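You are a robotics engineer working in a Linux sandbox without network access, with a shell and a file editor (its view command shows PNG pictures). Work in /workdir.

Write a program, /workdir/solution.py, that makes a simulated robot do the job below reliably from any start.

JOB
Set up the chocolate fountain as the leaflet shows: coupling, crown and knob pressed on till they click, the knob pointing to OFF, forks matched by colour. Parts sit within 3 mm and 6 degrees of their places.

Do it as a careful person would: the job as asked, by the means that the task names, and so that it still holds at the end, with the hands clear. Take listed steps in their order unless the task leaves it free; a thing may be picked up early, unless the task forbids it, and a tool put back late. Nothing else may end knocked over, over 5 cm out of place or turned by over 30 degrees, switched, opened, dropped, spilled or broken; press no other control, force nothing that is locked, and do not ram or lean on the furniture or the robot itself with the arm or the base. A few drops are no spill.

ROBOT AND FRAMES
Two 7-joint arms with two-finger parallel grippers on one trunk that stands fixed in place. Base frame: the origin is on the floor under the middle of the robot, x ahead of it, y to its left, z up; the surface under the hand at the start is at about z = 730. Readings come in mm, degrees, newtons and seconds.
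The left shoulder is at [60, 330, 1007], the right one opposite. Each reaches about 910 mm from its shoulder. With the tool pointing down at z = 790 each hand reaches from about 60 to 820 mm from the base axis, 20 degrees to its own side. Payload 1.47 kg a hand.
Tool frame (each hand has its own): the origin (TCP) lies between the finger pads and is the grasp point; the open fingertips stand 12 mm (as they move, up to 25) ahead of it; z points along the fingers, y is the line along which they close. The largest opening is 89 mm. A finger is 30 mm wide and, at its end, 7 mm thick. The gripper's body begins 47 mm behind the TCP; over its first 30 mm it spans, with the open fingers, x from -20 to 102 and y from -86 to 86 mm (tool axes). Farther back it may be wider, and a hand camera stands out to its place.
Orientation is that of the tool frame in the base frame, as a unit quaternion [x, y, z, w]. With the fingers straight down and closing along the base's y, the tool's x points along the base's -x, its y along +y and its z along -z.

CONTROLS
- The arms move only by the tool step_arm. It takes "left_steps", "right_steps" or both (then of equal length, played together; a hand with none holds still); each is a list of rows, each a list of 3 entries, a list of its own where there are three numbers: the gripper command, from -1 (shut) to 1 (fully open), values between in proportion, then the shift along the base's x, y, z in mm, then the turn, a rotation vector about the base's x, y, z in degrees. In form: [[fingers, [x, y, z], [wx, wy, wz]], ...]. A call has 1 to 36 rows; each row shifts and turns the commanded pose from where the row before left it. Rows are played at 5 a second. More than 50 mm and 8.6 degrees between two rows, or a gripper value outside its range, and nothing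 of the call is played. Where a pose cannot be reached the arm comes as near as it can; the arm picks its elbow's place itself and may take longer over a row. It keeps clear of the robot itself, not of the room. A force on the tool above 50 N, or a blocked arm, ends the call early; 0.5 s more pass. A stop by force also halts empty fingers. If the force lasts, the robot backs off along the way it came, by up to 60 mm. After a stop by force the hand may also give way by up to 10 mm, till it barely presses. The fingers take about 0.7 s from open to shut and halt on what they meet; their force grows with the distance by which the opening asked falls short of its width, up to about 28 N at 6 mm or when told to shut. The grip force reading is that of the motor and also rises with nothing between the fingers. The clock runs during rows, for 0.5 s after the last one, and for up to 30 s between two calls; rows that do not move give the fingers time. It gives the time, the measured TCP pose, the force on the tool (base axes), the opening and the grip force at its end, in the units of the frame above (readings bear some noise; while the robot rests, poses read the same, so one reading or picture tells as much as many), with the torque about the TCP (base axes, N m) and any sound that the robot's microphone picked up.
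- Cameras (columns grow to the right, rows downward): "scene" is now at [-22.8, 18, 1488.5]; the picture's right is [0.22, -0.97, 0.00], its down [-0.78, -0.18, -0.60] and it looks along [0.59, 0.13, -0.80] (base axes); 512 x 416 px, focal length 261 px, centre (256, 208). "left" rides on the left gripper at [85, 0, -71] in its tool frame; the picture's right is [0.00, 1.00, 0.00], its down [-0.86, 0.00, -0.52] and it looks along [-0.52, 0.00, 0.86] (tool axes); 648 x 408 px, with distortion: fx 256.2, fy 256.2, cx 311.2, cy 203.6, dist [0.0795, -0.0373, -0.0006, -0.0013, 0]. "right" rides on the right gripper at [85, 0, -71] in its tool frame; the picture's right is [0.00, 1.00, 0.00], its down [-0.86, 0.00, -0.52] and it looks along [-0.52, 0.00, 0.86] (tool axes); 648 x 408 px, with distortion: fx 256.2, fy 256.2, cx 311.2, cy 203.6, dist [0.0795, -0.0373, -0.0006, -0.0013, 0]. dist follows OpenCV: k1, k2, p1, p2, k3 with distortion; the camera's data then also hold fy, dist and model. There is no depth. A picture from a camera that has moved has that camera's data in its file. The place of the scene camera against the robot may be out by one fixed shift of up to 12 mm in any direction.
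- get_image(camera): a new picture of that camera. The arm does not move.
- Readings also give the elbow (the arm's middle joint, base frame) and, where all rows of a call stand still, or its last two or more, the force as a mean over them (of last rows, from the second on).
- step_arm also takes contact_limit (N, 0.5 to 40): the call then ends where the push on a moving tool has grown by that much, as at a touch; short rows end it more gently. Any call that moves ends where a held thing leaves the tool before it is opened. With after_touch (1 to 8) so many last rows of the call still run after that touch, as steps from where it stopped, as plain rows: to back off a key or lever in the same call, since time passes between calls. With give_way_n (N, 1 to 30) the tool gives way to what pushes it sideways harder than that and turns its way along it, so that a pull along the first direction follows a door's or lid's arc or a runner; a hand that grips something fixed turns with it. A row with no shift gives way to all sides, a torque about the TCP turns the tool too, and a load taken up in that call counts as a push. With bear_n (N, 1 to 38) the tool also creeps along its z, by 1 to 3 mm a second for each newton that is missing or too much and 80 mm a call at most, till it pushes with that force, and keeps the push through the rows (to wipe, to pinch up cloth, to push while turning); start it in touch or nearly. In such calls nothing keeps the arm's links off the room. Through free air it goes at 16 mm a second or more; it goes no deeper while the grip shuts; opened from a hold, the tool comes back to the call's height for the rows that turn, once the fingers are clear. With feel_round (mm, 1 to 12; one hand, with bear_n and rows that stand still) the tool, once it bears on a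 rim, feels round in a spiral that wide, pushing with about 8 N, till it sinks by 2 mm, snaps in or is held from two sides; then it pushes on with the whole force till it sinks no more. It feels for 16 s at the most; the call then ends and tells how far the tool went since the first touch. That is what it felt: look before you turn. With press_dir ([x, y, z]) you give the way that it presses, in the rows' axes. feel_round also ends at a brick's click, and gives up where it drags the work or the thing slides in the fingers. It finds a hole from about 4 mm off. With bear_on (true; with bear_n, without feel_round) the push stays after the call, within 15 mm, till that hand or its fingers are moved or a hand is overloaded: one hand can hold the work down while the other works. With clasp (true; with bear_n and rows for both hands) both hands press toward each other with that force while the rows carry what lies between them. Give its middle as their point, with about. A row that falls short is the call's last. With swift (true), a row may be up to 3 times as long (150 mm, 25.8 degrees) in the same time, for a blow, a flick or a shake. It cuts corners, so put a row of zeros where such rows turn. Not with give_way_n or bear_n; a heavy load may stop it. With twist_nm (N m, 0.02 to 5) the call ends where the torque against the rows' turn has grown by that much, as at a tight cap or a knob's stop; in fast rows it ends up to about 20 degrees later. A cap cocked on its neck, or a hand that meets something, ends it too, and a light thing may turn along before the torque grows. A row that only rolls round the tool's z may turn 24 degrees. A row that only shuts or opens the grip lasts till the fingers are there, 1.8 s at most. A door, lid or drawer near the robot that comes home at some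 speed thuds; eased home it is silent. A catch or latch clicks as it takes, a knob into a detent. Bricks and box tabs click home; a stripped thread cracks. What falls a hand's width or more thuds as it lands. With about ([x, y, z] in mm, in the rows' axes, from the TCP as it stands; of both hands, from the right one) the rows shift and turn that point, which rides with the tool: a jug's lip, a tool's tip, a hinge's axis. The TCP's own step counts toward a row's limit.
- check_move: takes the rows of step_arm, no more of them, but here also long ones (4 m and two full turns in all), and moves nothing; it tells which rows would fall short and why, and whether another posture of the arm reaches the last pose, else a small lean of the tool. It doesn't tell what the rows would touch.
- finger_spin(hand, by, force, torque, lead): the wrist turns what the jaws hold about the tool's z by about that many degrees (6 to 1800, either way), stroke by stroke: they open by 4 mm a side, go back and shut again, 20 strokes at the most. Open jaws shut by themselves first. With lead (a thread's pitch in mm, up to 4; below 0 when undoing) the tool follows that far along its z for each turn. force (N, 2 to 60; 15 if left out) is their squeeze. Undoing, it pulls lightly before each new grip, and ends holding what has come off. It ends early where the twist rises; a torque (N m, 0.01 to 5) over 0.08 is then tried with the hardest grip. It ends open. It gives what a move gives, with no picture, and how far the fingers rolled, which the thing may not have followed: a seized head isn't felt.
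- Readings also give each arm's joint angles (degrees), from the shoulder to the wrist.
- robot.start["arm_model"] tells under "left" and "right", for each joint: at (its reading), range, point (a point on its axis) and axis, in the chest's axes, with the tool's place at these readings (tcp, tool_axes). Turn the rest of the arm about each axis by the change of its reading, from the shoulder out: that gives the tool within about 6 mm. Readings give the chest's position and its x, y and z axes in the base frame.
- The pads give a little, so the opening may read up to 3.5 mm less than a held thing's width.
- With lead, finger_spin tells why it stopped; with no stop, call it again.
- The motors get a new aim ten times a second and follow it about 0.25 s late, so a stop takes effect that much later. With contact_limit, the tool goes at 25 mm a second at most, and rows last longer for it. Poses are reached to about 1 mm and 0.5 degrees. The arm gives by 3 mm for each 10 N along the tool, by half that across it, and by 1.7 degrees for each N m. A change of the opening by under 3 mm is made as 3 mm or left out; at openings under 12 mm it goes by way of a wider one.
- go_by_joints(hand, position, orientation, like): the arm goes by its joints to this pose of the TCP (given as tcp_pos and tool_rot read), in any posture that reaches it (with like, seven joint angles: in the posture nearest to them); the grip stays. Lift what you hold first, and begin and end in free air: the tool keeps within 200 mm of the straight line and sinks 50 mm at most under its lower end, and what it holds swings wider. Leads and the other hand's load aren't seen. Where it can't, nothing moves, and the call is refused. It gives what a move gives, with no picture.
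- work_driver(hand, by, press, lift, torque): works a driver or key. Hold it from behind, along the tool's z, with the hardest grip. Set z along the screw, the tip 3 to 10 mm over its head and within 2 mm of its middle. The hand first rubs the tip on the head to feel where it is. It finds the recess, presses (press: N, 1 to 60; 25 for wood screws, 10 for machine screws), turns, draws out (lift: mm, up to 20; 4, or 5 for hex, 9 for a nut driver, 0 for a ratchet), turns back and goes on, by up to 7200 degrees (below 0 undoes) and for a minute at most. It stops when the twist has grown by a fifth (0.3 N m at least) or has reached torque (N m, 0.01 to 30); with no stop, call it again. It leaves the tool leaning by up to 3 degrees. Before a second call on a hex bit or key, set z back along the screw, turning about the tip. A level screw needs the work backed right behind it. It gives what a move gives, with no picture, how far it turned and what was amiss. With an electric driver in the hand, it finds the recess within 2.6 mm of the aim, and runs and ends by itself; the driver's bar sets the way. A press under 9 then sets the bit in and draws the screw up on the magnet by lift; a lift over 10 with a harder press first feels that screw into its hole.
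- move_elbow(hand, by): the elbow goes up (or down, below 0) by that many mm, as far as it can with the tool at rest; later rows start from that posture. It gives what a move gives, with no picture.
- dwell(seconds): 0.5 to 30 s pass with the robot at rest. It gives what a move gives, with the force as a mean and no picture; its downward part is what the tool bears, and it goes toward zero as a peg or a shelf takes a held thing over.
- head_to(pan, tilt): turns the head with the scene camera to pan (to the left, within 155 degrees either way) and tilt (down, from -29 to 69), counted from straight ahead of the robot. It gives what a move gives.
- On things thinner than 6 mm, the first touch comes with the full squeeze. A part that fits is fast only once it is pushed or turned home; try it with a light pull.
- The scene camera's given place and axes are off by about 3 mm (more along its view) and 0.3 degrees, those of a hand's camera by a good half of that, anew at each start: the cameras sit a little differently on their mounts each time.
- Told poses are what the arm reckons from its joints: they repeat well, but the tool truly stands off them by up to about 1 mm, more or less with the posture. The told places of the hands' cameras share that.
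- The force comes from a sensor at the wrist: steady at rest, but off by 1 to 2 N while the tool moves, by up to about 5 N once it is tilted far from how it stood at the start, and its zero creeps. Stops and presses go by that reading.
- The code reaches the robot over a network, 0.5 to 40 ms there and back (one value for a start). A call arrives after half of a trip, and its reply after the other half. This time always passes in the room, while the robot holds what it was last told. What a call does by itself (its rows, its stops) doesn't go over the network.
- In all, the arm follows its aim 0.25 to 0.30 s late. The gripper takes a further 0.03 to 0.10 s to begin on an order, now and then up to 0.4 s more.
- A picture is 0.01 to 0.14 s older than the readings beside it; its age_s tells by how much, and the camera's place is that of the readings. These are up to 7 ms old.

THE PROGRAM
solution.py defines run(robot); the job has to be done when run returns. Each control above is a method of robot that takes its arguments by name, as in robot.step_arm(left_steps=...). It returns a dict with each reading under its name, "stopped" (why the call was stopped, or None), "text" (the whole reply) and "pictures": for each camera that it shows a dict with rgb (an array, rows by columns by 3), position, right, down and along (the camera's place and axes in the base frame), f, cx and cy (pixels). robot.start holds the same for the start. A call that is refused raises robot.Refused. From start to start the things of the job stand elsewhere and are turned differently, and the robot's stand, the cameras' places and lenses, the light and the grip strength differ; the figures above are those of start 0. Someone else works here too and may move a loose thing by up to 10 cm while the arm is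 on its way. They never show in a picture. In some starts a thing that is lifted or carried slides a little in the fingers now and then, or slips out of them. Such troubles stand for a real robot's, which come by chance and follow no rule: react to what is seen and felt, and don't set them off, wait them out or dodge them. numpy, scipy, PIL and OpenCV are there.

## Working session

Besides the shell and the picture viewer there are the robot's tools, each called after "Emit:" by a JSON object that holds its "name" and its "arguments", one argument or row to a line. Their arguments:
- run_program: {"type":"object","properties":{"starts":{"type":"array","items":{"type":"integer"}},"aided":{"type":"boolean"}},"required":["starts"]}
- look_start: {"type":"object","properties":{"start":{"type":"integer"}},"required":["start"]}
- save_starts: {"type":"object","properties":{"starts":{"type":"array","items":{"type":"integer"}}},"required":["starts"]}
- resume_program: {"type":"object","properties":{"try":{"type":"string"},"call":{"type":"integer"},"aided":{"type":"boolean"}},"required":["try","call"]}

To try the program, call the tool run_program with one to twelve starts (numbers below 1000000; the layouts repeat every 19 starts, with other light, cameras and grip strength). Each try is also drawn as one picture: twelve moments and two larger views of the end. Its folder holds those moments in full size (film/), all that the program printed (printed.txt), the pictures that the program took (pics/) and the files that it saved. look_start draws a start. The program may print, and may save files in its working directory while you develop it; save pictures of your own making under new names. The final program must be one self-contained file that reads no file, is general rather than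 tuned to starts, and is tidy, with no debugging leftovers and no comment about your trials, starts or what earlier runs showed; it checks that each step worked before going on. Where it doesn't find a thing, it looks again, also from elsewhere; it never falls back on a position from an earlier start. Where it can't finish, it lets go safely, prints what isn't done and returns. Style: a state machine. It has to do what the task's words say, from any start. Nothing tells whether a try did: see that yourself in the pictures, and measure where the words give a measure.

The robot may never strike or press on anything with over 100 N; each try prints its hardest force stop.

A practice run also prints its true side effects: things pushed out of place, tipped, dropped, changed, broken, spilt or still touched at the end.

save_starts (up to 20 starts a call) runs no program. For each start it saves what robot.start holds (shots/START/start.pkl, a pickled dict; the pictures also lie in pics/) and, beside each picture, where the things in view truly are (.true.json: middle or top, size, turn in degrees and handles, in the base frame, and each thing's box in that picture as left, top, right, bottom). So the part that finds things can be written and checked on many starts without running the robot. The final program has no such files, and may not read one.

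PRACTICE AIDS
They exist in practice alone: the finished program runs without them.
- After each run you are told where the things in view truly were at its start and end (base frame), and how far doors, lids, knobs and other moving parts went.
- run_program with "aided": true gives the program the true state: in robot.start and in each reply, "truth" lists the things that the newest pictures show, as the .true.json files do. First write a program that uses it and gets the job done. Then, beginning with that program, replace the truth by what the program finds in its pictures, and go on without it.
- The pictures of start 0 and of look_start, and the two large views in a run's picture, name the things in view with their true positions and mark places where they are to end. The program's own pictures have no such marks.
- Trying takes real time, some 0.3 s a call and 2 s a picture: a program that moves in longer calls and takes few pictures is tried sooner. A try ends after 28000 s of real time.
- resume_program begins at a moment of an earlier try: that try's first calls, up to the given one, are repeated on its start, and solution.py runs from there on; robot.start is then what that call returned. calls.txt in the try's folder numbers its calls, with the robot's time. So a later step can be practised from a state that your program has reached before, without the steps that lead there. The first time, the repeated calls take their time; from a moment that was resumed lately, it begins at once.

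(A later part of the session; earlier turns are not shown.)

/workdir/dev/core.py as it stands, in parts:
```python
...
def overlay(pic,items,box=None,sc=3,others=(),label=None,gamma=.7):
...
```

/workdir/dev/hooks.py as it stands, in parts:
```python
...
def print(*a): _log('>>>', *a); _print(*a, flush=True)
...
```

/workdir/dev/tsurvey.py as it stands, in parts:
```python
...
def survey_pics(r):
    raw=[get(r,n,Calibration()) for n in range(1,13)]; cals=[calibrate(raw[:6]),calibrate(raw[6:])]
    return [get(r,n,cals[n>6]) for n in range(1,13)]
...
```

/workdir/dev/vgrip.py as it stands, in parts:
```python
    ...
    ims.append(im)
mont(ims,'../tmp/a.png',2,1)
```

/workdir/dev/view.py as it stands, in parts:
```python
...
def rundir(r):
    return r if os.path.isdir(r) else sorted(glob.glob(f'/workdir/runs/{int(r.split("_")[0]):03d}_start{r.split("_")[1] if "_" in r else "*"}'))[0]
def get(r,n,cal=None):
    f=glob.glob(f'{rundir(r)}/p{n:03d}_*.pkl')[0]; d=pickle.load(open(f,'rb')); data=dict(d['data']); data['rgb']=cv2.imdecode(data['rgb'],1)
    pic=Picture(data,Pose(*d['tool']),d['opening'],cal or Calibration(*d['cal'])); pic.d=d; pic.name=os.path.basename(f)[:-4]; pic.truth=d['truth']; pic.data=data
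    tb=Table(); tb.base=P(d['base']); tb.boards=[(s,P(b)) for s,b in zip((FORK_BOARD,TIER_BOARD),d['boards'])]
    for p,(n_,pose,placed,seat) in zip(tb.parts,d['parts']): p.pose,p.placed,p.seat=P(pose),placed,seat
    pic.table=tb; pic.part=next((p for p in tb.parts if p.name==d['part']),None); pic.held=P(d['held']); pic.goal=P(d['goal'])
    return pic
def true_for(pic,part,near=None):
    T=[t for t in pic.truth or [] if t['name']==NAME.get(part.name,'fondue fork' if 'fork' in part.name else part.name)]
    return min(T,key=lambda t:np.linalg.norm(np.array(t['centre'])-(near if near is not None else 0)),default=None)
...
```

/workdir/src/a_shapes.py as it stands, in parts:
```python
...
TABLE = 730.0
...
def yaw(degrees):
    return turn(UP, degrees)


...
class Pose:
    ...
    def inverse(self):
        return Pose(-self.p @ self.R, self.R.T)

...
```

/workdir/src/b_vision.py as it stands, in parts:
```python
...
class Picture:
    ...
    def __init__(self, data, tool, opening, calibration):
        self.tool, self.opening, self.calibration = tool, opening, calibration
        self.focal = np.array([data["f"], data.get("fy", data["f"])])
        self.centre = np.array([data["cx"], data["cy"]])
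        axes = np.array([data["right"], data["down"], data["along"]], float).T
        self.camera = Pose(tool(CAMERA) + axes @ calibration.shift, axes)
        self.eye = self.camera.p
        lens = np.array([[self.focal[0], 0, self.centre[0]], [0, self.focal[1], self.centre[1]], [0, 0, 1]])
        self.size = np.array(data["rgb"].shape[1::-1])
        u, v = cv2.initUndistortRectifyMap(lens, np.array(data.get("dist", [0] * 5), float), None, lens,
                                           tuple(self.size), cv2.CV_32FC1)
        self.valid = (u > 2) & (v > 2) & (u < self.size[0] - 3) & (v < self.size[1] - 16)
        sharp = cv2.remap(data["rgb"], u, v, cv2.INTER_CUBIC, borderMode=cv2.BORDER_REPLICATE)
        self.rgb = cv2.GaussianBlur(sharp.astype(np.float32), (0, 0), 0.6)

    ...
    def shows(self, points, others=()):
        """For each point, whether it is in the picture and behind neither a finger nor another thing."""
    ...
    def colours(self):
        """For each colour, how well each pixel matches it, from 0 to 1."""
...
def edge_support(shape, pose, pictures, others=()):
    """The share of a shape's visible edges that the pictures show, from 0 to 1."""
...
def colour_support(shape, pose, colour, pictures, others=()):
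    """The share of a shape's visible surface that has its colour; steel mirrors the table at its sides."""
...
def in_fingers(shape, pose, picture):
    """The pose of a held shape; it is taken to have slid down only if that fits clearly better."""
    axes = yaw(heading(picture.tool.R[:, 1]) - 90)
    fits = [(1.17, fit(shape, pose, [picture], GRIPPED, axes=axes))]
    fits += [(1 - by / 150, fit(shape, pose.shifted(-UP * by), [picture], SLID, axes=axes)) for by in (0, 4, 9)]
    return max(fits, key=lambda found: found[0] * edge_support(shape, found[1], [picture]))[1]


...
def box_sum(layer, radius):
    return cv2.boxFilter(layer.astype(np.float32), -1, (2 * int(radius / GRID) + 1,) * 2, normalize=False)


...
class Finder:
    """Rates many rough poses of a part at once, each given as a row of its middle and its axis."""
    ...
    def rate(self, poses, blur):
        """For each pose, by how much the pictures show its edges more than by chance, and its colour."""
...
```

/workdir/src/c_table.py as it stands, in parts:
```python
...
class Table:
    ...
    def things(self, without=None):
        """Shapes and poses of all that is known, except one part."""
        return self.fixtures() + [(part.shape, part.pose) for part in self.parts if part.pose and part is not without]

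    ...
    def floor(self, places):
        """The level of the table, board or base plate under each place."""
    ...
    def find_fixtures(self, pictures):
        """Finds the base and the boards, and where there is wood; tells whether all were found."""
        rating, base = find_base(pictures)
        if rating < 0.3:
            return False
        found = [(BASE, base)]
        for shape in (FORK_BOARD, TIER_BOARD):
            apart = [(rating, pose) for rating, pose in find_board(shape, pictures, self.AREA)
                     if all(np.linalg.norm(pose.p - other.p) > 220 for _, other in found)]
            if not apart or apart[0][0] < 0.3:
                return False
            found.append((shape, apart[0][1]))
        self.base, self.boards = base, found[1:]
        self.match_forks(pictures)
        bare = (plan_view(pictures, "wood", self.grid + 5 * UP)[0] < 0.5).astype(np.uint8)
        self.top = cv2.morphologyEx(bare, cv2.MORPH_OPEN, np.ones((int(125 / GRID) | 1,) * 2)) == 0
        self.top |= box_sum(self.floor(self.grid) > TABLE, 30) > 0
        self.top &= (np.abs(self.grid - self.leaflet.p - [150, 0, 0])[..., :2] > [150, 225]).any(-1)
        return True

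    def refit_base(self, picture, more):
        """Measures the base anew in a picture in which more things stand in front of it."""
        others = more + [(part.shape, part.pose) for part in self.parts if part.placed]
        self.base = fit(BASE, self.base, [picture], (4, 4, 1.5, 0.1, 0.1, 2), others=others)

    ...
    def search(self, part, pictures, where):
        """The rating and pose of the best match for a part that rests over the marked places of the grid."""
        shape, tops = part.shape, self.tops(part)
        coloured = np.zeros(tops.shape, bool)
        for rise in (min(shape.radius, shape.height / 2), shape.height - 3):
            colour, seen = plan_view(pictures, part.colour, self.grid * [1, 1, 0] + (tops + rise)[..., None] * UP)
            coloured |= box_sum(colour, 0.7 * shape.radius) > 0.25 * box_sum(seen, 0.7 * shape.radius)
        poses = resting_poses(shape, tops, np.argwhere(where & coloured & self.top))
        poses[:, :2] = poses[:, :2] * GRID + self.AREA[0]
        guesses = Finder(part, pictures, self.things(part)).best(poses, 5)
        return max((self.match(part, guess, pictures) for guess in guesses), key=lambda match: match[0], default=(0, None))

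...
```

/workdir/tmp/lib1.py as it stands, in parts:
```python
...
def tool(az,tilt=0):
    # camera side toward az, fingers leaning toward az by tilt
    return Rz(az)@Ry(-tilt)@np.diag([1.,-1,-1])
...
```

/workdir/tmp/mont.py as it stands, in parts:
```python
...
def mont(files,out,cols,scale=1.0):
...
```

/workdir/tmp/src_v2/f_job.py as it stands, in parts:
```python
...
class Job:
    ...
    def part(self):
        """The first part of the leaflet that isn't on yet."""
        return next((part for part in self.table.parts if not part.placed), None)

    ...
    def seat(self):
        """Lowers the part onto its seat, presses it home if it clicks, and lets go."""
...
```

View /workdir/tmp/a.png

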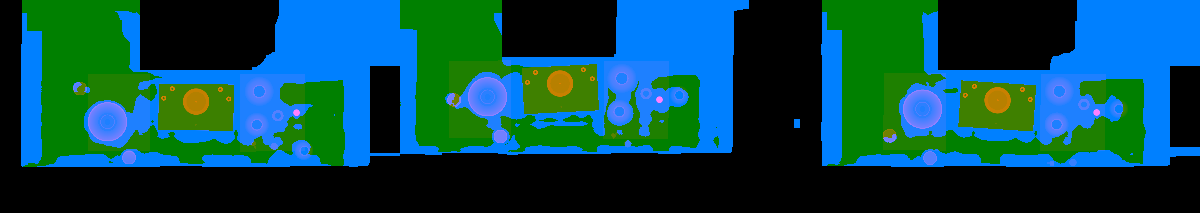

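```bash
cd /workdir/dev; cat > t1.py <<'EOF'
from tsurvey import *
ims=[]
for r,n in (('13_6',59),('13_14',13),('13_3',13)):
    ps=survey_pics(r); tb=get(r,13).table; part=tb.parts[4]; true=get(r,n).table.parts[4].pose; part.pose=None; sh=part.shape
    mid=true(sh.middle); x=np.r_[mid,true.axis][None]
    for p in ps:
        if not p.shows(mid[None])[0]: continue
        F=Finder(part,[p],tb.things(part)); a=F.rate(x,1.)[0]*1.5; part.colour='wood'; p.colours['one']=np.ones((408,648)); part.colour='one'; b=F.rate(x,1.)[0]*1.5; part.colour='steel'
        print(r,p.name,f'{a:.2f} {b:.2f} support {edge_support(sh,true,[p]):.2f} col {colour_support(sh,true,"steel",[p]):.2f}')
        ims.append(overlay(p,[(sh,true)],sc=2.4,label=f'{a:.2f} {b:.2f}'))
mont(ims,'../tmp/a.png',5,1)
EOF
OMP_NUM_THREADS=1 timeout 550 python3 t1.py
```

```text
13_6 p001_knob_survey -0.02 -0.02 support 0.00 col 0.80
13_6 p002_knob_survey -0.21 -0.21 support 0.15 col 0.81
13_6 p005_knob_survey -0.00 -0.03 support 0.01 col 0.00
13_6 p006_knob_survey -0.00 -0.03 support 0.00 col 0.00
13_6 p009_knob_survey 0.11 0.11 support 0.53 col 0.92
13_6 p010_knob_survey 0.24 0.29 support 0.50 col 0.85
13_14 p001_knob_survey -0.00 -0.02 support 0.00 col 0.00
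13_14 p002_knob_survey 0.10 0.10 support 0.02 col 0.94
13_14 p005_knob_survey 0.00 0.16 support 0.04 col 0.00
13_14 p006_knob_survey -0.07 -0.08 support 0.02 col 0.70
13_14 p009_knob_survey 0.17 0.17 support 0.46 col 0.95
13_14 p010_knob_survey 0.22 0.25 support 0.48 col 0.93
13_3 p007_knob_survey 0.14 0.15 support 0.53 col 0.89
13_3 p008_knob_survey 0.26 0.26 support 0.60 col 0.86
13_3 p011_knob_survey 0.21 0.29 support 0.66 col 0.85
13_3 p012_knob_survey 0.18 0.25 support 0.60 col 0.76
```

View /workdir/tmp/a.png

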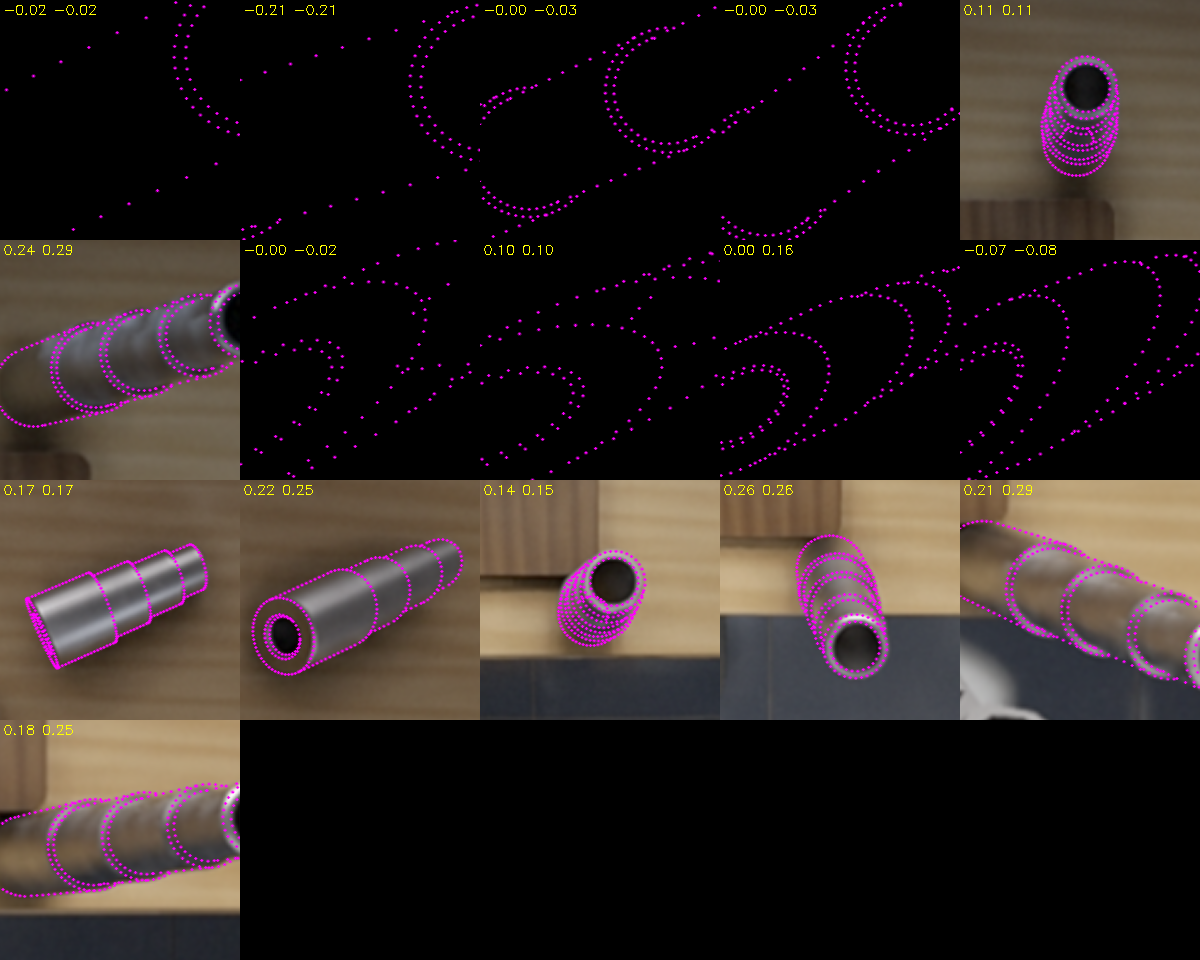

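```bash
cd /workdir; python3 - <<'EOF'
s=open('src/b_vision.py').read()
s=s.replace('''        self.valid = (u > 2) & (v > 2) & (u < self.size[0] - 3) & (v < self.size[1] - 16)
''','''        self.valid = np.pad(((u > 2) & (v > 2) & (u < self.size[0] - 3) & (v < self.size[1] - 16))[2:-2, 2:-2], 2)
''')
open('src/b_vision.py','w').write(s)
s=open('src/c_table.py').read()
s=s.replace("> 0.25 * box_sum(seen, 0.7 * shape.radius)","> 0.25 * box_sum(seen, 0.7 * shape.radius) + 0.1")
s=s.replace("box_sum(self.floor(self.grid) > TABLE, 30) > 0","box_sum(self.floor(self.grid) > TABLE, 30) > 0.5")
open('src/c_table.py','w').write(s)
EOF
cd dev; export OMP_NUM_THREADS=1; (timeout 570 python3 tsurvey.py 13_12 13_3 13_4 13_5 > ../tmp/f1.txt 2>&1 &) ; timeout 570 python3 tsurvey.py 13_6 13_14 13_7 13_13; sleep 5; cat ../tmp/f1.txt
```

```text
13_6 fix True 14s kno73 cou55(14s) bas70(14s) aug61 tow53(28s) lar66 mid58(16s) sma47(19s) cro65(15s) ras77(13s) mar65(13s) gre50 blu49 yel55 red57 181s
13_14 fix True 13s kno78(12s) cou61(13s) bas69(13s) aug74 tow45(29s) lar67 mid70(16s) sma58(20s) cro69(16s) ras77(13s) mar77 gre53 blu52 yel54 red57 183s
13_7 fix True 13s kno73[ERR 1 t180] cou63(15s) bas73(16s) aug67 tow69(29s) lar71 mid67(15s) sma60(19s) cro68(16s) ras84(12s) mar74(13s) gre50 blu57 yel59 red65 186s
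13_12 fix True 14s kno72[ERR 4 t133] cou55(14s) bas65(16s) aug64[ERR 11 t179] tow56(29s) lar67 mid69(15s) sma58(20s) cro67(14s) ras67 mar67 gre39 blu45 yel49 red53 179s
13_3 fix True 14s kno59[ERR 2 t180] cou43(17s) bas65(16s) aug53 tow54(31s) lar62(12s) mid59(16s) sma48(20s) cro63(18s) ras87(13s) mar77(14s) gre58 blu57 yel61 red63 198s
```

```bash
cd /workdir/dev; cat > t1.py <<'EOF'
from view import *
from collections import defaultdict
E=defaultdict(list)
for r in sys.argv[1:]:
    fs=sorted(glob.glob(rundir(r)+'/p*_carry.pkl')); ns=[int(os.path.basename(f)[1:4]) for f in fs]
    for n in ns:
        if n+1 not in ns: continue
        a,b=get(r,n),get(r,n+1); part=a.part; out=[]
        tp=true_for(b,part,(b.tool@b.held).p); tb_=[t for t in b.truth if t['name']=='fountain base']
        if not tp or not tb_: continue
        for pics in ([a,b],[b],[b,b]):
            tb=get(r,n).table; held=a.held
            for p in pics:
                pose=in_fingers(part.shape,p.tool@held,p); held=p.tool.inverse()@pose; tb.refit_base(p,[(part.shape,pose)])
            R=yaw(tb_[0]['yaw']+90); seat_true=np.array(tb_[0]['centre'])+R@(np.array([22.5,0,0])+[*part.seat[:2],0])
            out.append(((pose(part.shape.middle)-tb.base(part.seat))-(np.array(tp['centre'])-seat_true))[:2])
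        E[part.name.split()[-1]].append(out)
for k,v in E.items():
    v=np.array(v); d=np.linalg.norm(v,axis=-1); print(k,len(v),'rms',np.sqrt((d**2).mean(0)),'max',d.max(0),'diff',np.linalg.norm(v[:,0]-v[:,1],axis=-1).max())
EOF
OMP_NUM_THREADS=1 timeout 570 python3 t1.py 13_3 13_4 13_5 13_6 13_7 13_13
```

```text
knob 6 rms [0.77 0.74 0.76] max [1.19 1.13 1.15] diff 0.15150597072421368
coupling 6 rms [0.71 0.71 0.72] max [1.19 1.21 1.19] diff 0.1510644813132125
basin 6 rms [0.44 0.44 0.43] max [0.62 0.65 0.65] diff 0.16922026148152564
auger 6 rms [0.72 0.76 0.74] max [0.92 0.99 0.95] diff 0.0832699464307135
tower 6 rms [0.59 0.59 0.57] max [0.83 0.88 0.82] diff 0.11648771642649582
tier 18 rms [0.8  0.79 0.82] max [1.55 1.26 1.6 ] diff 0.2963283750565017
crown 6 rms [0.82 0.97 0.97] max [1.42 1.5  1.56] diff 1.0143098860931106
raspberries 6 rms [0.77 2.1  2.19] max [1.11 4.83 5.05] diff 4.4733175622723955
marshmallows 6 rms [1.18 1.15 1.14] max [1.79 1.93 1.88] diff 0.7259039275134831
fork 24 rms [35.94 35.93 35.94] max [53.73 53.76 53.77] diff 3.813990185265111
```

```bash
cd /workdir; for s in 3 4 5 6 7 13; do grep -h "aim held" runs/013_start$s/log.txt | sed 's/.*base//' | awk '{printf "%s | ", $0} END {print ""}' | sed 's/\[[0-9. ]*\] -\?[0-9.]* err//g; s/  */ /g' ; done; grep -B12 -A8 "^SEAT rasp" runs/013_start{4,7}/log.txt | grep "aim\|left\|on_seat" | cut -c1-200
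```

```text
[0.5 0.1] | [0.5 0.1] | [ 1.3 -1.4] | [ 1.4 -1.5] | [0.7 0.1] | [ 0.6 -0.2] | [ 0.3 -1. ] | [ 0.5 -0.9] | [0.6 0.1] | [ 0.2 -0.1] | [ 0.5 -0.3] | [0.7 0. ] | [0.7 0.1] | [ 0.3 -0.3] | [-0.2 -0.7] | [ 0. -0.3] | [ 0.3 -0.7] | [ 0. -0.6] | [0.4 0.9] | [0.8 0.5] | [ 1.6 -1.8] | [ 1.7 -1.1] | [ 1.8 -0.9] | [ 1.6 -1.1] | [ 1.8 -0.9] | [0.6 0.3] | [0.6 0.2] | [1. 0.2] | [1.1 0.1] | [0.9 0.1] | [ 0.2 -0.1] | [0.7 0.1] | [0.7 0.1] | 
[ 1.1 -0.5] | [ 0.8 -0.5] | [ 0.8 -0. ] | [0.9 0.1] | [0.4 1.3] | [-0.1 1.3] | [0.7 0.5] | [0.4 0.5] | [1.1 0.8] | [1. 0.8] | [0.2 0.8] | [1.3 1.1] | [1.1 0.4] | [0.9 0.5] | [0.6 0.8] | [0.8 0.9] | [0.5 0.6] | [0.7 0.9] | [0.6 1. ] | [0.8 0.8] | [0.9 0.8] | [ 0.1 -0.5] | [ 0.2 -0.5] | [-0.9 -0.9] | [1.3 1.4] | [1.1 1.3] | [0.3 1.4] | [-0. 1.5] | [0.3 1.3] | [-0.2 1.5] | [0.5 1.8] | [0.6 1.4] | [0.3 0.8] | [0.2 0.9] | [-0.3 1.1] | [-0.2 1.2] | 
[-0.3 -0.6] | [-0.2 -0.7] | [-0.7 -0.4] | [-1.2 -0.3] | [-0.9 -0.8] | [-0.2 -0.9] | [ 0.4 -0.1] | [ 0.9 -0.5] | [1. 0.1] | [1.1 0.2] | [ 0.5 -0.6] | [ 0.7 -0.6] | [-0. -0.2] | [-0.3 -0.3] | [0.7 0.7] | [0.8 0.4] | [0.4 0.3] | [1. 0.1] | [ 0. -0.6] | [-0. -0.6] | [-0.8 -0.3] | [-0.3 -0.4] | [-1.1 -0.4] | [-1.3 -0.7] | [-1.1 -0.2] | [-0.5 0.1] | [-0.8 -0.6] | [-0.9 -0.4] | [-0.9 -0.6] | [-0.6 -0.7] | 
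[-0.2 0.2] | [-0.1 0.4] | [-0. -0.1] | [-0.3 0.4] | [0.3 0.1] | [ 0. -0.5] | [-1.1 -0.2] | [-0.5 0.1] | [-1.4 0.4] | [-1.4 0.6] | [-0.4 -0.3] | [-0.1 -0.1] | [-0. -0.4] | [ 0.5 -0.4] | [0.3 0. ] | [ 0. -0.1] | [ 0.1 -0.2] | [ 0.1 -0.1] | [ 0.6 -0.1] | [ 0.7 -0.4] | [-0.6 0.3] | [-0.8 0.3] | [-0.4 0.7] | [-0.6 0.8] | [-0.5 0.5] | [-0.7 -0.3] | [-0.4 0. ] | [-0.5 -0.1] | [-0.7 -0.1] | [ 0. -0.5] | [ 0.1 -0.8] | [0.4 0.1] | [ 0.4 -0.5] | [ 0.6 -0.5] | [ 0.3 -0.5] | 
[-0.7 0. ] | [-0.3 -0.1] | [-1. 0.3] | [-1.1 0.3] | [ 0.2 -0.1] | [ 0.2 -0. ] | [0.2 0.2] | [-0. 0.3] | [0.1 0.4] | [-0.3 0.9] | [-0.4 0.5] | [-0.7 0.6] | [-0.3 0.8] | [-0.7 0.5] | [ 0. -0.] | [-0.3 0.1] | [0. 0.3] | [-0.3 0.4] | [-0.3 0. ] | [-0.2 -0.4] | [-0.6 0.3] | [-0.4 -0.1] | [-0.4 -0.1] | [-0.6 -0.1] | [-0.1 -0.4] | [-0.4 0.3] | [-0.1 0.1] | [-0.5 -0.2] | [-0.2 -0.2] | [-0.2 -0. ] | [-0. 0.] | [-0.2 -0.2] | 
[-1. 0.9] | [-0.8 1. ] | [-0.8 0.8] | [-1.5 1. ] | [-1.1 0.7] | [-0.6 -0.4] | [-0.8 -0.8] | [-0.8 1.9] | [-0.9 1.6] | [-0.5 1.9] | [-0.7 2. ] | [-1.2 2.3] | [-0.9 1.7] | [-0.5 1.9] | [-0.2 1.8] | [-0.2 2.2] | [-0.9 1.9] | [-0.4 2. ] | [-0.5 1.9] | [-0.4 -0.1] | [-0.2 -0.1] | [0. 0.2] | [-0.3 0.2] | [-0.7 0.5] | [-0.5 0.3] | [-0.3 0.3] | [ 0.1 -0. ] | [-0.6 -0.1] | [-0.4 -0.4] | [-0.5 0. ] | [-0.1 0. ] | 
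runs/013_start4/log.txt-   on_seat 0.57 off[-0.   0.4 -0.1] t1.5
runs/013_start4/log.txt-   [526.8 635.7 748. ] t0.0 err[-0.2 -0.3 -3. ] tt0 plan left c2.8 lean20 az15>-87 short0.0
runs/013_start4/log.txt-   aim held [-8.7 -0.1 24. ] [ 19.2   0.3 -54. ] [414.5 321.7 789. ] t0.6 err[-0.5 -1.3 -3. ] tt1 base[484.6 158.9 730. ] 3.3 err[ 0.1 -0.5]
runs/013_start4/log.txt-   aim held [-8.8 -0.3 23.8] [ 19.2   0.3 -54. ] [417.2 267.8 781.2] t0.2 err[ 0.2 -1.2 -2.8] tt1 base[484.7 158.9 730.2] 3.3 err[ 0.2 -0.5]
runs/013_start4/log.txt-   #318 560s step l {'contact_limit': 4.0} p[416.8 267.4 783.5] F[ 0.   0.2 -0.5] o54.7 j[88, -57, -97, 148, -61, 45, -46] ['stopped in row 12 (left hand): TOUCH']
runs/013_start4/log.txt-   left 0.1
runs/013_start4/log.txt-   on_seat 0.76 off[ 0.  -0.9 -0. ] t0.4
runs/013_start4/log.txt-   [335.  541.4 755.2] t22.2 err[ 1.   0.4 -3.8] tt23 plan left c5.5 lean45 az-69>4 short0.0
runs/013_start7/log.txt-   on_seat 0.58 off[-0.3  0.4 -0.5] t1.5
runs/013_start7/log.txt-   aim held [-13.2  -0.   22.6] [ 34.5   0.1 -45.8] [458.5 173.  789.5] t0.1 err[ 0.5  0.  -2.5] tt1 base[580.1  68.6 730.4] 4.0 err[-0.3  0. ]
runs/013_start7/log.txt-   aim held [-13.2   0.   22.8] [ 34.4   0.1 -45.8] [511.3 176.9 780.5] t0.1 err[ 0.3 -0.1 -2.5] tt1 base[580.2  68.2 730.3] 4.0 err[-0.2 -0.4]
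runs/013_start7/log.txt-   left -0.4
runs/013_start7/log.txt-   on_seat 0.79 off[-0.3 -0.1 -0.5] t0.0
runs/013_start7/log.txt-   [555.4 514.6 753.2] t15.0 err[ 0.4 -0.4 -3.8] tt15 plan left c1.4 lean30 az35>3 short0.0
```

```bash
cd /workdir; ls; wc -l src/*.py dev/*.py; cat build.sh; cat src/a_shapes.py
```

```text
build.sh
dev
pics
runs
shots
solution.py
src
start0
tmp
   383 src/a_shapes.py
   502 src/b_vision.py
   137 src/c_table.py
   339 src/d_arm.py
   160 src/e_plan.py
   397 src/f_job.py
    20 dev/chroma.py
    25 dev/core.py
    50 dev/fake.py
    93 dev/hooks.py
    34 dev/kin.py
    44 dev/mbase.py
    15 dev/mbase2.py
    74 dev/meas.py
    33 dev/mfing.py
    22 dev/mfing2.py
    36 dev/opt.py
    37 dev/rz.py
    19 dev/side.py
    19 dev/side2.py
    19 dev/t1.py
    10 dev/t2.py
    13 dev/tcal.py
    10 dev/tcheck.py
    67 dev/tfake.py
    20 dev/tfind.py
    17 dev/thand.py
    39 dev/tparts.py
    28 dev/tplan.py
    20 dev/tri.py
    23 dev/tsurvey.py
    10 dev/ttable.py
     9 dev/v1.py
    15 dev/vgrip.py
    31 dev/view.py
  2770 total
#!/bin/bash
# build.sh [dev] : joins the modules into solution.py
cd /workdir; cat src/*.py > solution.py
[ "$1" = dev ] && cat dev/hooks.py >> solution.py
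python3 -c "import ast;ast.parse(open('solution.py').read())" && wc -l solution.py
"""Sets up the chocolate fountain as its leaflet shows.

The hand cameras find each part by fitting its known shape to the edges in the pictures.
A state machine takes the parts in the leaflet's order through the states
FIND, PICK, CARRY, SEAT, PRESS and CHECK, and goes back to FIND when a step has failed.
Lengths are in mm, angles in degrees, forces in N.
"""
import re
from dataclasses import dataclass, field
from enum import Enum, auto
from functools import cache, cached_property
from itertools import permutations

import cv2
import numpy as np
from scipy.spatial.transform import Rotation

UP = np.array([0.0, 0.0, 1.0])
TABLE = 730.0
BOARD_HEIGHT = 10.0


# ---------------------------------------------------------------- poses

def unit(v):
    v = np.asarray(v, float)
    return v / (np.linalg.norm(v, axis=-1, keepdims=True) + 1e-12)


def turn(axis, degrees):
    return Rotation.from_rotvec(unit(axis) * degrees, degrees=True).as_matrix()


def yaw(degrees):
    return turn(UP, degrees)


def pitch(degrees):
    return turn([0, 1, 0], degrees)


def angle_between(a, b):
    return np.degrees(np.arccos(np.clip(unit(a) @ unit(b), -1, 1)))


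def turn_onto(a, b):
    """The shortest turn that takes direction a to direction b."""
    axis = np.cross(unit(a), unit(b))
    return turn(axis if np.linalg.norm(axis) > 1e-9 else [0, 1, 0], angle_between(a, b))


def heading(v):
    return np.degrees(np.arctan2(v[1], v[0]))


def wrap(degrees):
    return (degrees + 180) % 360 - 180


class Pose:
    """A place p and axes R. Calling it takes points from its own frame to the outer one."""

    def __init__(self, p=(0, 0, 0), R=None):
        self.p = np.array(p, float)
        self.R = np.eye(3) if R is None else R

    def __call__(self, points):
        return np.asarray(points, float) @ self.R.T + self.p

    def __matmul__(self, other):
        return Pose(self(other.p), self.R @ other.R)

    def local(self, points):
        return (np.asarray(points, float) - self.p) @ self.R

    def inverse(self):
        return Pose(-self.p @ self.R, self.R.T)

    def shifted(self, by):
        return Pose(self.p + by, self.R)

    def turned(self, R, about):
        return Pose(about + R @ (self.p - about), R @ self.R)

    @property
    def axis(self):
        return self.R[:, 2]

    @property
    def tilt(self):
        return angle_between(self.axis, UP)


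# ---------------------------------------------------------------- shapes

class Shape:
    """What fitting and planning ask of a solid, all in the solid's own frame."""

    middle = np.zeros(3)
    reach = 0.0

    def distance(self, points):
        """Signed distance from each point to the surface."""
        raise NotImplementedError

    def edges(self, eye):
        """Points, tangents and weights of the edges that face the eye."""
        raise NotImplementedError

    def tops(self, pose, places):
        """The level of the posed solid's top over each place; far below where there is none."""
        points = places * [1, 1, 0] + UP * (pose(self.middle)[2] + self.reach)
        for _ in range(30):
            points[:, 2] -= np.maximum(self.distance(pose.local(points)), 0)
        return points[:, 2]

    def hides(self, points, eye):
        """For each point, whether the solid stands between it and the eye."""
        ray = unit(eye - points)
        nearest = ((self.middle - points) * ray).sum(1)
        miss = np.linalg.norm(points + nearest[:, None] * ray - self.middle, axis=1)
        near = np.flatnonzero((miss < self.reach) & (nearest > -self.reach))
        hidden = np.zeros(len(points), bool)
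        travelled = np.maximum(nearest[near] - self.reach, 1.2)
        for _ in range(30):
            if not len(near):
                break
            gap = self.distance(points[near] + travelled[:, None] * ray[near])
            hidden[near[gap < -0.3]] = True
            travelled = travelled + np.maximum(gap, 1.2)
            going = (gap >= -0.3) & (travelled < nearest[near] + self.reach)
            near, travelled = near[going], travelled[going]
        return hidden


class Lathe(Shape):
    """A solid of revolution about z, given by its (radius, height) section, anticlockwise."""

    CELL, MARGIN = 0.25, 12.0
    EDGE_POINTS, FACE_POINTS = 40, 12

    def __init__(self, *section):
        self.section = np.array(section, float)
        self.radius, self.height = self.section.max(0)
        self.middle = UP * self.height / 2
        self.reach = np.hypot(self.radius, self.height / 2)
        self.sides = np.roll(self.section, -1, 0) - self.section
        self.normals = unit(self.sides[:, ::-1] * [1, -1])

    @cached_property
    def distances(self):
        width = int((self.radius + self.MARGIN) / self.CELL)
        solid = np.zeros((int((self.height + 2 * self.MARGIN) / self.CELL), 2 * width), np.uint8)
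        for side in (1, -1):
            corners = (self.section * [side, 1] + [0, self.MARGIN]) / self.CELL + [width, 0]
            cv2.fillPoly(solid, [np.round(corners).astype(np.int32)], 1)
        outside, inside = (cv2.distanceTransform(m, cv2.DIST_L2, 5) for m in (1 - solid, solid))
        return (outside - np.maximum(inside - 1, 0))[:, width:] * self.CELL

    def distance(self, points):
        rows, columns = self.distances.shape
        r = np.hypot(points[..., 0], points[..., 1]) / self.CELL
        z = (points[..., 2] + self.MARGIN) / self.CELL
        i, j = np.clip(z, 0, rows - 1), np.minimum(r, columns - 1)
        beyond = np.hypot(z - i, r - j) * self.CELL
        return self.distances[(i + 0.5).astype(int), (j + 0.5).astype(int)] + beyond

    @cached_property
    def rims(self):
        """Points on the circular edges, their tangents and the normals of the faces at either side."""
        rows = []
        for k, (r, z) in enumerate(self.section):
            if r > 0:
                count = int(np.clip(2.2 * r, 12, 64))
                a = (np.arange(count) + k / 3) * 2 * np.pi / count
                out = np.c_[np.cos(a), np.sin(a), 0 * a]
                faces = [n[0] * out + n[1] * UP for n in self.normals[[k - 1, k]]]
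                rows.append([r * out + z * UP, np.cross(UP, out), *faces])
        return [np.vstack(column) for column in zip(*rows)]

    def edges(self, eye):
        points, tangents, before, after = self.rims
        front = [(face * (eye - points)).sum(1) > 0 for face in (before, after)]
        crease = np.clip(1.5 * (1 - (before * after).sum(1)), 0, 1) / 2
        weights = np.where(front[0] != front[1], 1.0, front[0] * crease)
        parts = [(points, tangents, weights)]
        bearing, away = np.arctan2(eye[1], eye[0]), np.hypot(eye[0], eye[1]) + 1e-9
        for (r, z), side, (outward, upward) in zip(self.section, self.sides, self.normals):
            cosine = (r - upward * (eye[2] - z) / max(outward, 1e-9)) / away
            if outward > 0.1 and abs(cosine) < 1:
                for a in bearing + np.arccos(cosine) * np.array([1, -1]):
                    out = np.array([np.cos(a), np.sin(a), 0])
                    start, run = r * out + z * UP, side[0] * out + side[1] * UP
                    across = np.linalg.norm(np.cross(run, unit(eye - start)))
                    parts.append(line(start, start + run, int(across / 2.5)))
        return joined(parts)

    @cached_property
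    def skin(self):
        """Evenly spread surface points and their normals."""
        area = np.cumsum(np.linalg.norm(self.sides, axis=1) * (self.section + self.sides / 2)[:, 0])
        share = np.interp((np.arange(400) + 0.5) / 400, np.r_[0, area / area[-1]], np.arange(len(area) + 1))
        k = share.astype(int)
        r, z = (self.section[k] + (share - k)[:, None] * self.sides[k]).T
        a = 2.39996 * np.arange(len(k))
        out = np.c_[np.cos(a), np.sin(a), 0 * a]
        return r[:, None] * out + z[:, None] * UP, self.normals[k, :1] * out + self.normals[k, 1:] * UP

    @cached_property
    def looks(self):
        """How it looks from 0, 5, ... 180 degrees off its axis toward x, counted from its middle.

        For each such eye: points on the visible edges, points a little along from them, and points that face it.
        """
        looks = []
        for polar in range(0, 181, 5):
            eye = self.middle + 280 * pitch(polar)[:, 2]
            (points, tangents, weights), (skin, normals) = self.edges(eye), self.skin
            facing = np.maximum((normals * unit(eye - skin)).sum(1), 0) ** 4
            rim = drawn(weights * ~self.hides(points, eye), self.EDGE_POINTS)
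            face = drawn(facing * ~self.hides(skin, eye), self.FACE_POINTS)
            looks.append(np.vstack([points[rim], points[rim] + tangents[rim], skin[face]]) - self.middle)
        return np.array(looks, np.float32)

    @cached_property
    def lying_tilts(self):
        """The tilts at which the solid can lie on its side: along the long sides of its hull."""
        hull = cv2.convexHull(self.section.astype(np.float32))[:, 0]
        sides = np.roll(hull, -1, 0) - hull
        return [90 - np.degrees(np.arctan2(dr, dz)) for dr, dz in sides if dz > 0.3 * self.height]

    def lowest(self, R):
        """The point that is lowest when the solid is turned by R."""
        points = np.outer(self.section[:, 0], -unit(R[2] * [1, 1, 0])) + np.outer(self.section[:, 1], UP)
        return points[(points @ R[2]).argmin()]

    def resting(self, middle, R, level):
        """The pose with its middle over the given one and its lowest point at the level."""
        return Pose([*(middle - R @ self.middle)[:2], level - R[2] @ self.lowest(R)], R)


class Block(Shape):
    """A box between two corners; only its top shows edges, short of the rounded corners."""

    def __init__(self, low, high):
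        self.low, self.high = np.array(low, float), np.array(high, float)
        self.middle, self.half = (self.low + self.high) / 2, (self.high - self.low) / 2
        self.reach = np.linalg.norm(self.half)

    def distance(self, points):
        over = np.abs(points - self.middle) - self.half
        return np.linalg.norm(np.maximum(over, 0), axis=-1) + np.minimum(over.max(-1), 0)

    def edges(self, eye):
        parts = []
        for k in (0, 1):
            along = np.eye(3)[1 - k] * max(self.half[1 - k] - 15, 5)
            for out in np.eye(3)[k] * [[1], [-1]]:
                top = self.middle + (out + UP) * self.half
                level = top - 2 * UP * self.half if out @ (eye - top) > 0 else top
                parts.append(line(level - along, level + along, int(self.half[1 - k] / 4)))
        return joined(parts)


class Group(Shape):
    """Several solids, each at its own place."""

    def __init__(self, *members):
        self.members = [(shape, np.array(place, float)) for shape, place in members]
        self.middle = self.members[0][0].middle + self.members[0][1]
        self.reach = max(np.linalg.norm(s.middle + p - self.middle) + s.reach for s, p in self.members)

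    def distance(self, points):
        return np.min([shape.distance(points - place) for shape, place in self.members], axis=0)

    def edges(self, eye):
        found = [(shape.edges(eye - place), place) for shape, place in self.members]
        return joined([(points + place, *rest) for (points, *rest), place in found])

    def hides(self, points, eye):
        return np.any([shape.hides(points - place, eye - place) for shape, place in self.members], axis=0)


def line(start, end, count):
    start, end = np.array(start, float), np.array(end, float)
    points = start + (np.arange(count)[:, None] + 0.5) / max(count, 1) * (end - start)
    return points, np.tile(unit(end - start), (count, 1)), np.ones(count)


def drawn(weights, count):
    """So many indices, spread evenly by weight."""
    return np.searchsorted(np.cumsum(weights), (np.arange(count) + 0.5) / count * weights.sum())


def joined(parts):
    points, tangents, weights = (np.concatenate(column) for column in zip(*parts))
    return points[weights > 0.1], tangents[weights > 0.1], weights[weights > 0.1]


# ---------------------------------------------------------------- the things of the job

def tier(rim, collar):
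    knee = (rim + collar) / 2 + 1
    return Lathe((collar - 4, 15), (knee, 9), (rim - 2, 0), (rim, 0), (rim, 2.5), (knee, 13), (collar, 18),
                 (collar, 26), (collar - 4, 26))


CUP = Lathe((0, 0), (23, 0), (27.5, 37), (24.8, 37), (24, 28), (0, 28))
FORK = Lathe((0, 0), (1.5, 0), (1.5, 73), (3, 73), (6, 80), (6, 117), (4, 121), (0, 121))
TUBE = Lathe((4.5, 20), (8, 20), (8, 62), (9.5, 62), (9.5, 72), (8, 72), (4.5, 67))
TUBES = [(12, 130), (50, 96), (50, -96), (12, -130)]
WELLS = [(-61.5, 113), (-61.5, -113)]
STEM = (-93, 0)
FORK_COLOURS = ("green", "blue", "yellow", "red")

# The base's frame stands on the table under the drive shaft: x to the back, y to the left.
BASE = Group((Block((-115, -150, 0), (70, 150, 20)), (0, 0, 0)),
             (Lathe((0, 20), (52, 20), (52, 66), (41, 66), (38.5, 63.5), (38.5, 60), (3.7, 60), (3.7, 72), (0, 72)),
              (0, 0, 0)),
             (Lathe((0, 20), (3, 20), (3, 31), (0, 31)), (*STEM, 0)),
             *[(Lathe((0, 19), (24.6, 19), (24.6, 20), (0, 20)), (*well, 0)) for well in WELLS],
             *[(TUBE, (*tube, 0)) for tube in TUBES])
TIER_BOARD = Group((Block((-155, -130, 0), (155, 130, BOARD_HEIGHT)), (0, 0, 0)))
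FORK_BOARD = Group((Block((-155, -125, 0), (155, 125, BOARD_HEIGHT)), (0, 0, 0)),
                   (Block((-15, -112, 0), (15, 112, 40)), (130, 0, BOARD_HEIGHT)))
LEAFLET = Block((0, -225, 0), (100, 225, 335))


@dataclass(eq=False)
class Part:
    name: str
    shape: Lathe
    colour: str
    bands: list                  # where it may be gripped: lowest and highest level, and the width there
    seat: tuple                  # its origin when assembled, in the base's frame
    travel: float                # how far it slides down onto its seat
    press: tuple = None          # if it clicks on: the level of its top and the opening to press there with
    drag: float = 0.0            # the friction that it meets on the way down
    pose: Pose = None
    placed: bool = False
    ghosts: list = field(default_factory=list)      # places where a close look didn't show it

    @property
    def most_short(self):
        """How far above its seat it may be let go."""
        return self.travel / 2 if self.press else 2.0

    @property
    def most_left(self):
        """How far above its seat it may seem to stop without having caught on something."""
        return self.travel - 3 if self.press else 6.0

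    @property
    def most_off(self):
        """How far its middle may seem to be from its place; a fork leans in its tube."""
        return 6.0 if self.shape is FORK else 3.0


def parts_of_leaflet():
    """The parts in the order in which the leaflet puts them on."""
    knob = Lathe((0, 0), (14.4, 0), (14.4, 17), (13.6, 18), (0, 18))
    coupling = Lathe((0, 12), (4.2, 12), (4.2, 2), (6.3, 0), (10.5, 0), (10.5, 14), (3.6, 14), (3.6, 28), (0, 28))
    basin = Lathe((12, 0), (38, 0), (38, 6), (78, 27), (78, 39), (75, 39), (74, 29), (37, 9), (37, 4.5), (29, 4.5),
                  (29, 19), (26, 17), (26, 4.5), (12, 4.5))
    auger = Lathe((0, 0), (11, 0), (11, 100), (5, 100), (5, 106), (2.7, 112), (0, 112))
    tower = Lathe((14.5, 0), (25, 0), (25, 47), (22, 47), (22, 76), (19, 76), (19, 105), (16, 105), (16, 125),
                  (12.5, 125), (12.5, 2))
    crown = Lathe((18.5, 0), (20, 0), (20, 9), (22.4, 9), (22.4, 18), (15, 18), (12, 15), (12, 9), (16.5, 9), (16.5, 2))
    return [
        Part("knob", knob, "white", [(0, 18, 28.8)], (*STEM, 20), 11, press=(18, 0)),
        Part("coupling", coupling, "black", [(0, 14, 21)], (0, 0, 60), 12, press=(28, 0), drag=8),
        Part("basin", basin, "steel", [(7, 19, 58)], (0, 0, 60), 28),
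        Part("auger", auger, "white", [(55, 100, 22)], (0, 0, 74), 14),
        Part("tower", tower, "steel", [(105, 125, 32), (76, 105, 38)], (0, 0, 64.5), 122),
        Part("large tier", tier(58, 26.5), "steel", [(18, 26, 53)], (0, 0, 96.5), 93),
        Part("middle tier", tier(48, 23.5), "steel", [(18, 26, 47)], (0, 0, 125), 65),
        Part("small tier", tier(38, 20.5), "steel", [(18, 26, 41)], (0, 0, 153.5), 36),
        Part("crown", crown, "steel", [(9, 18, 44.8)], (0, 0, 181.5), 8, press=(18, 30)),
        Part("raspberries", CUP, "any", [(25, 37, 55)], (*WELLS[0], 9), 11),
        Part("marshmallows", CUP, "any", [(25, 37, 55)], (*WELLS[1], 9), 11),
        *[Part(f"{colour} fork", FORK, colour, [(82, 117, 12)], None, 52) for colour in FORK_COLOURS],
    ]
```

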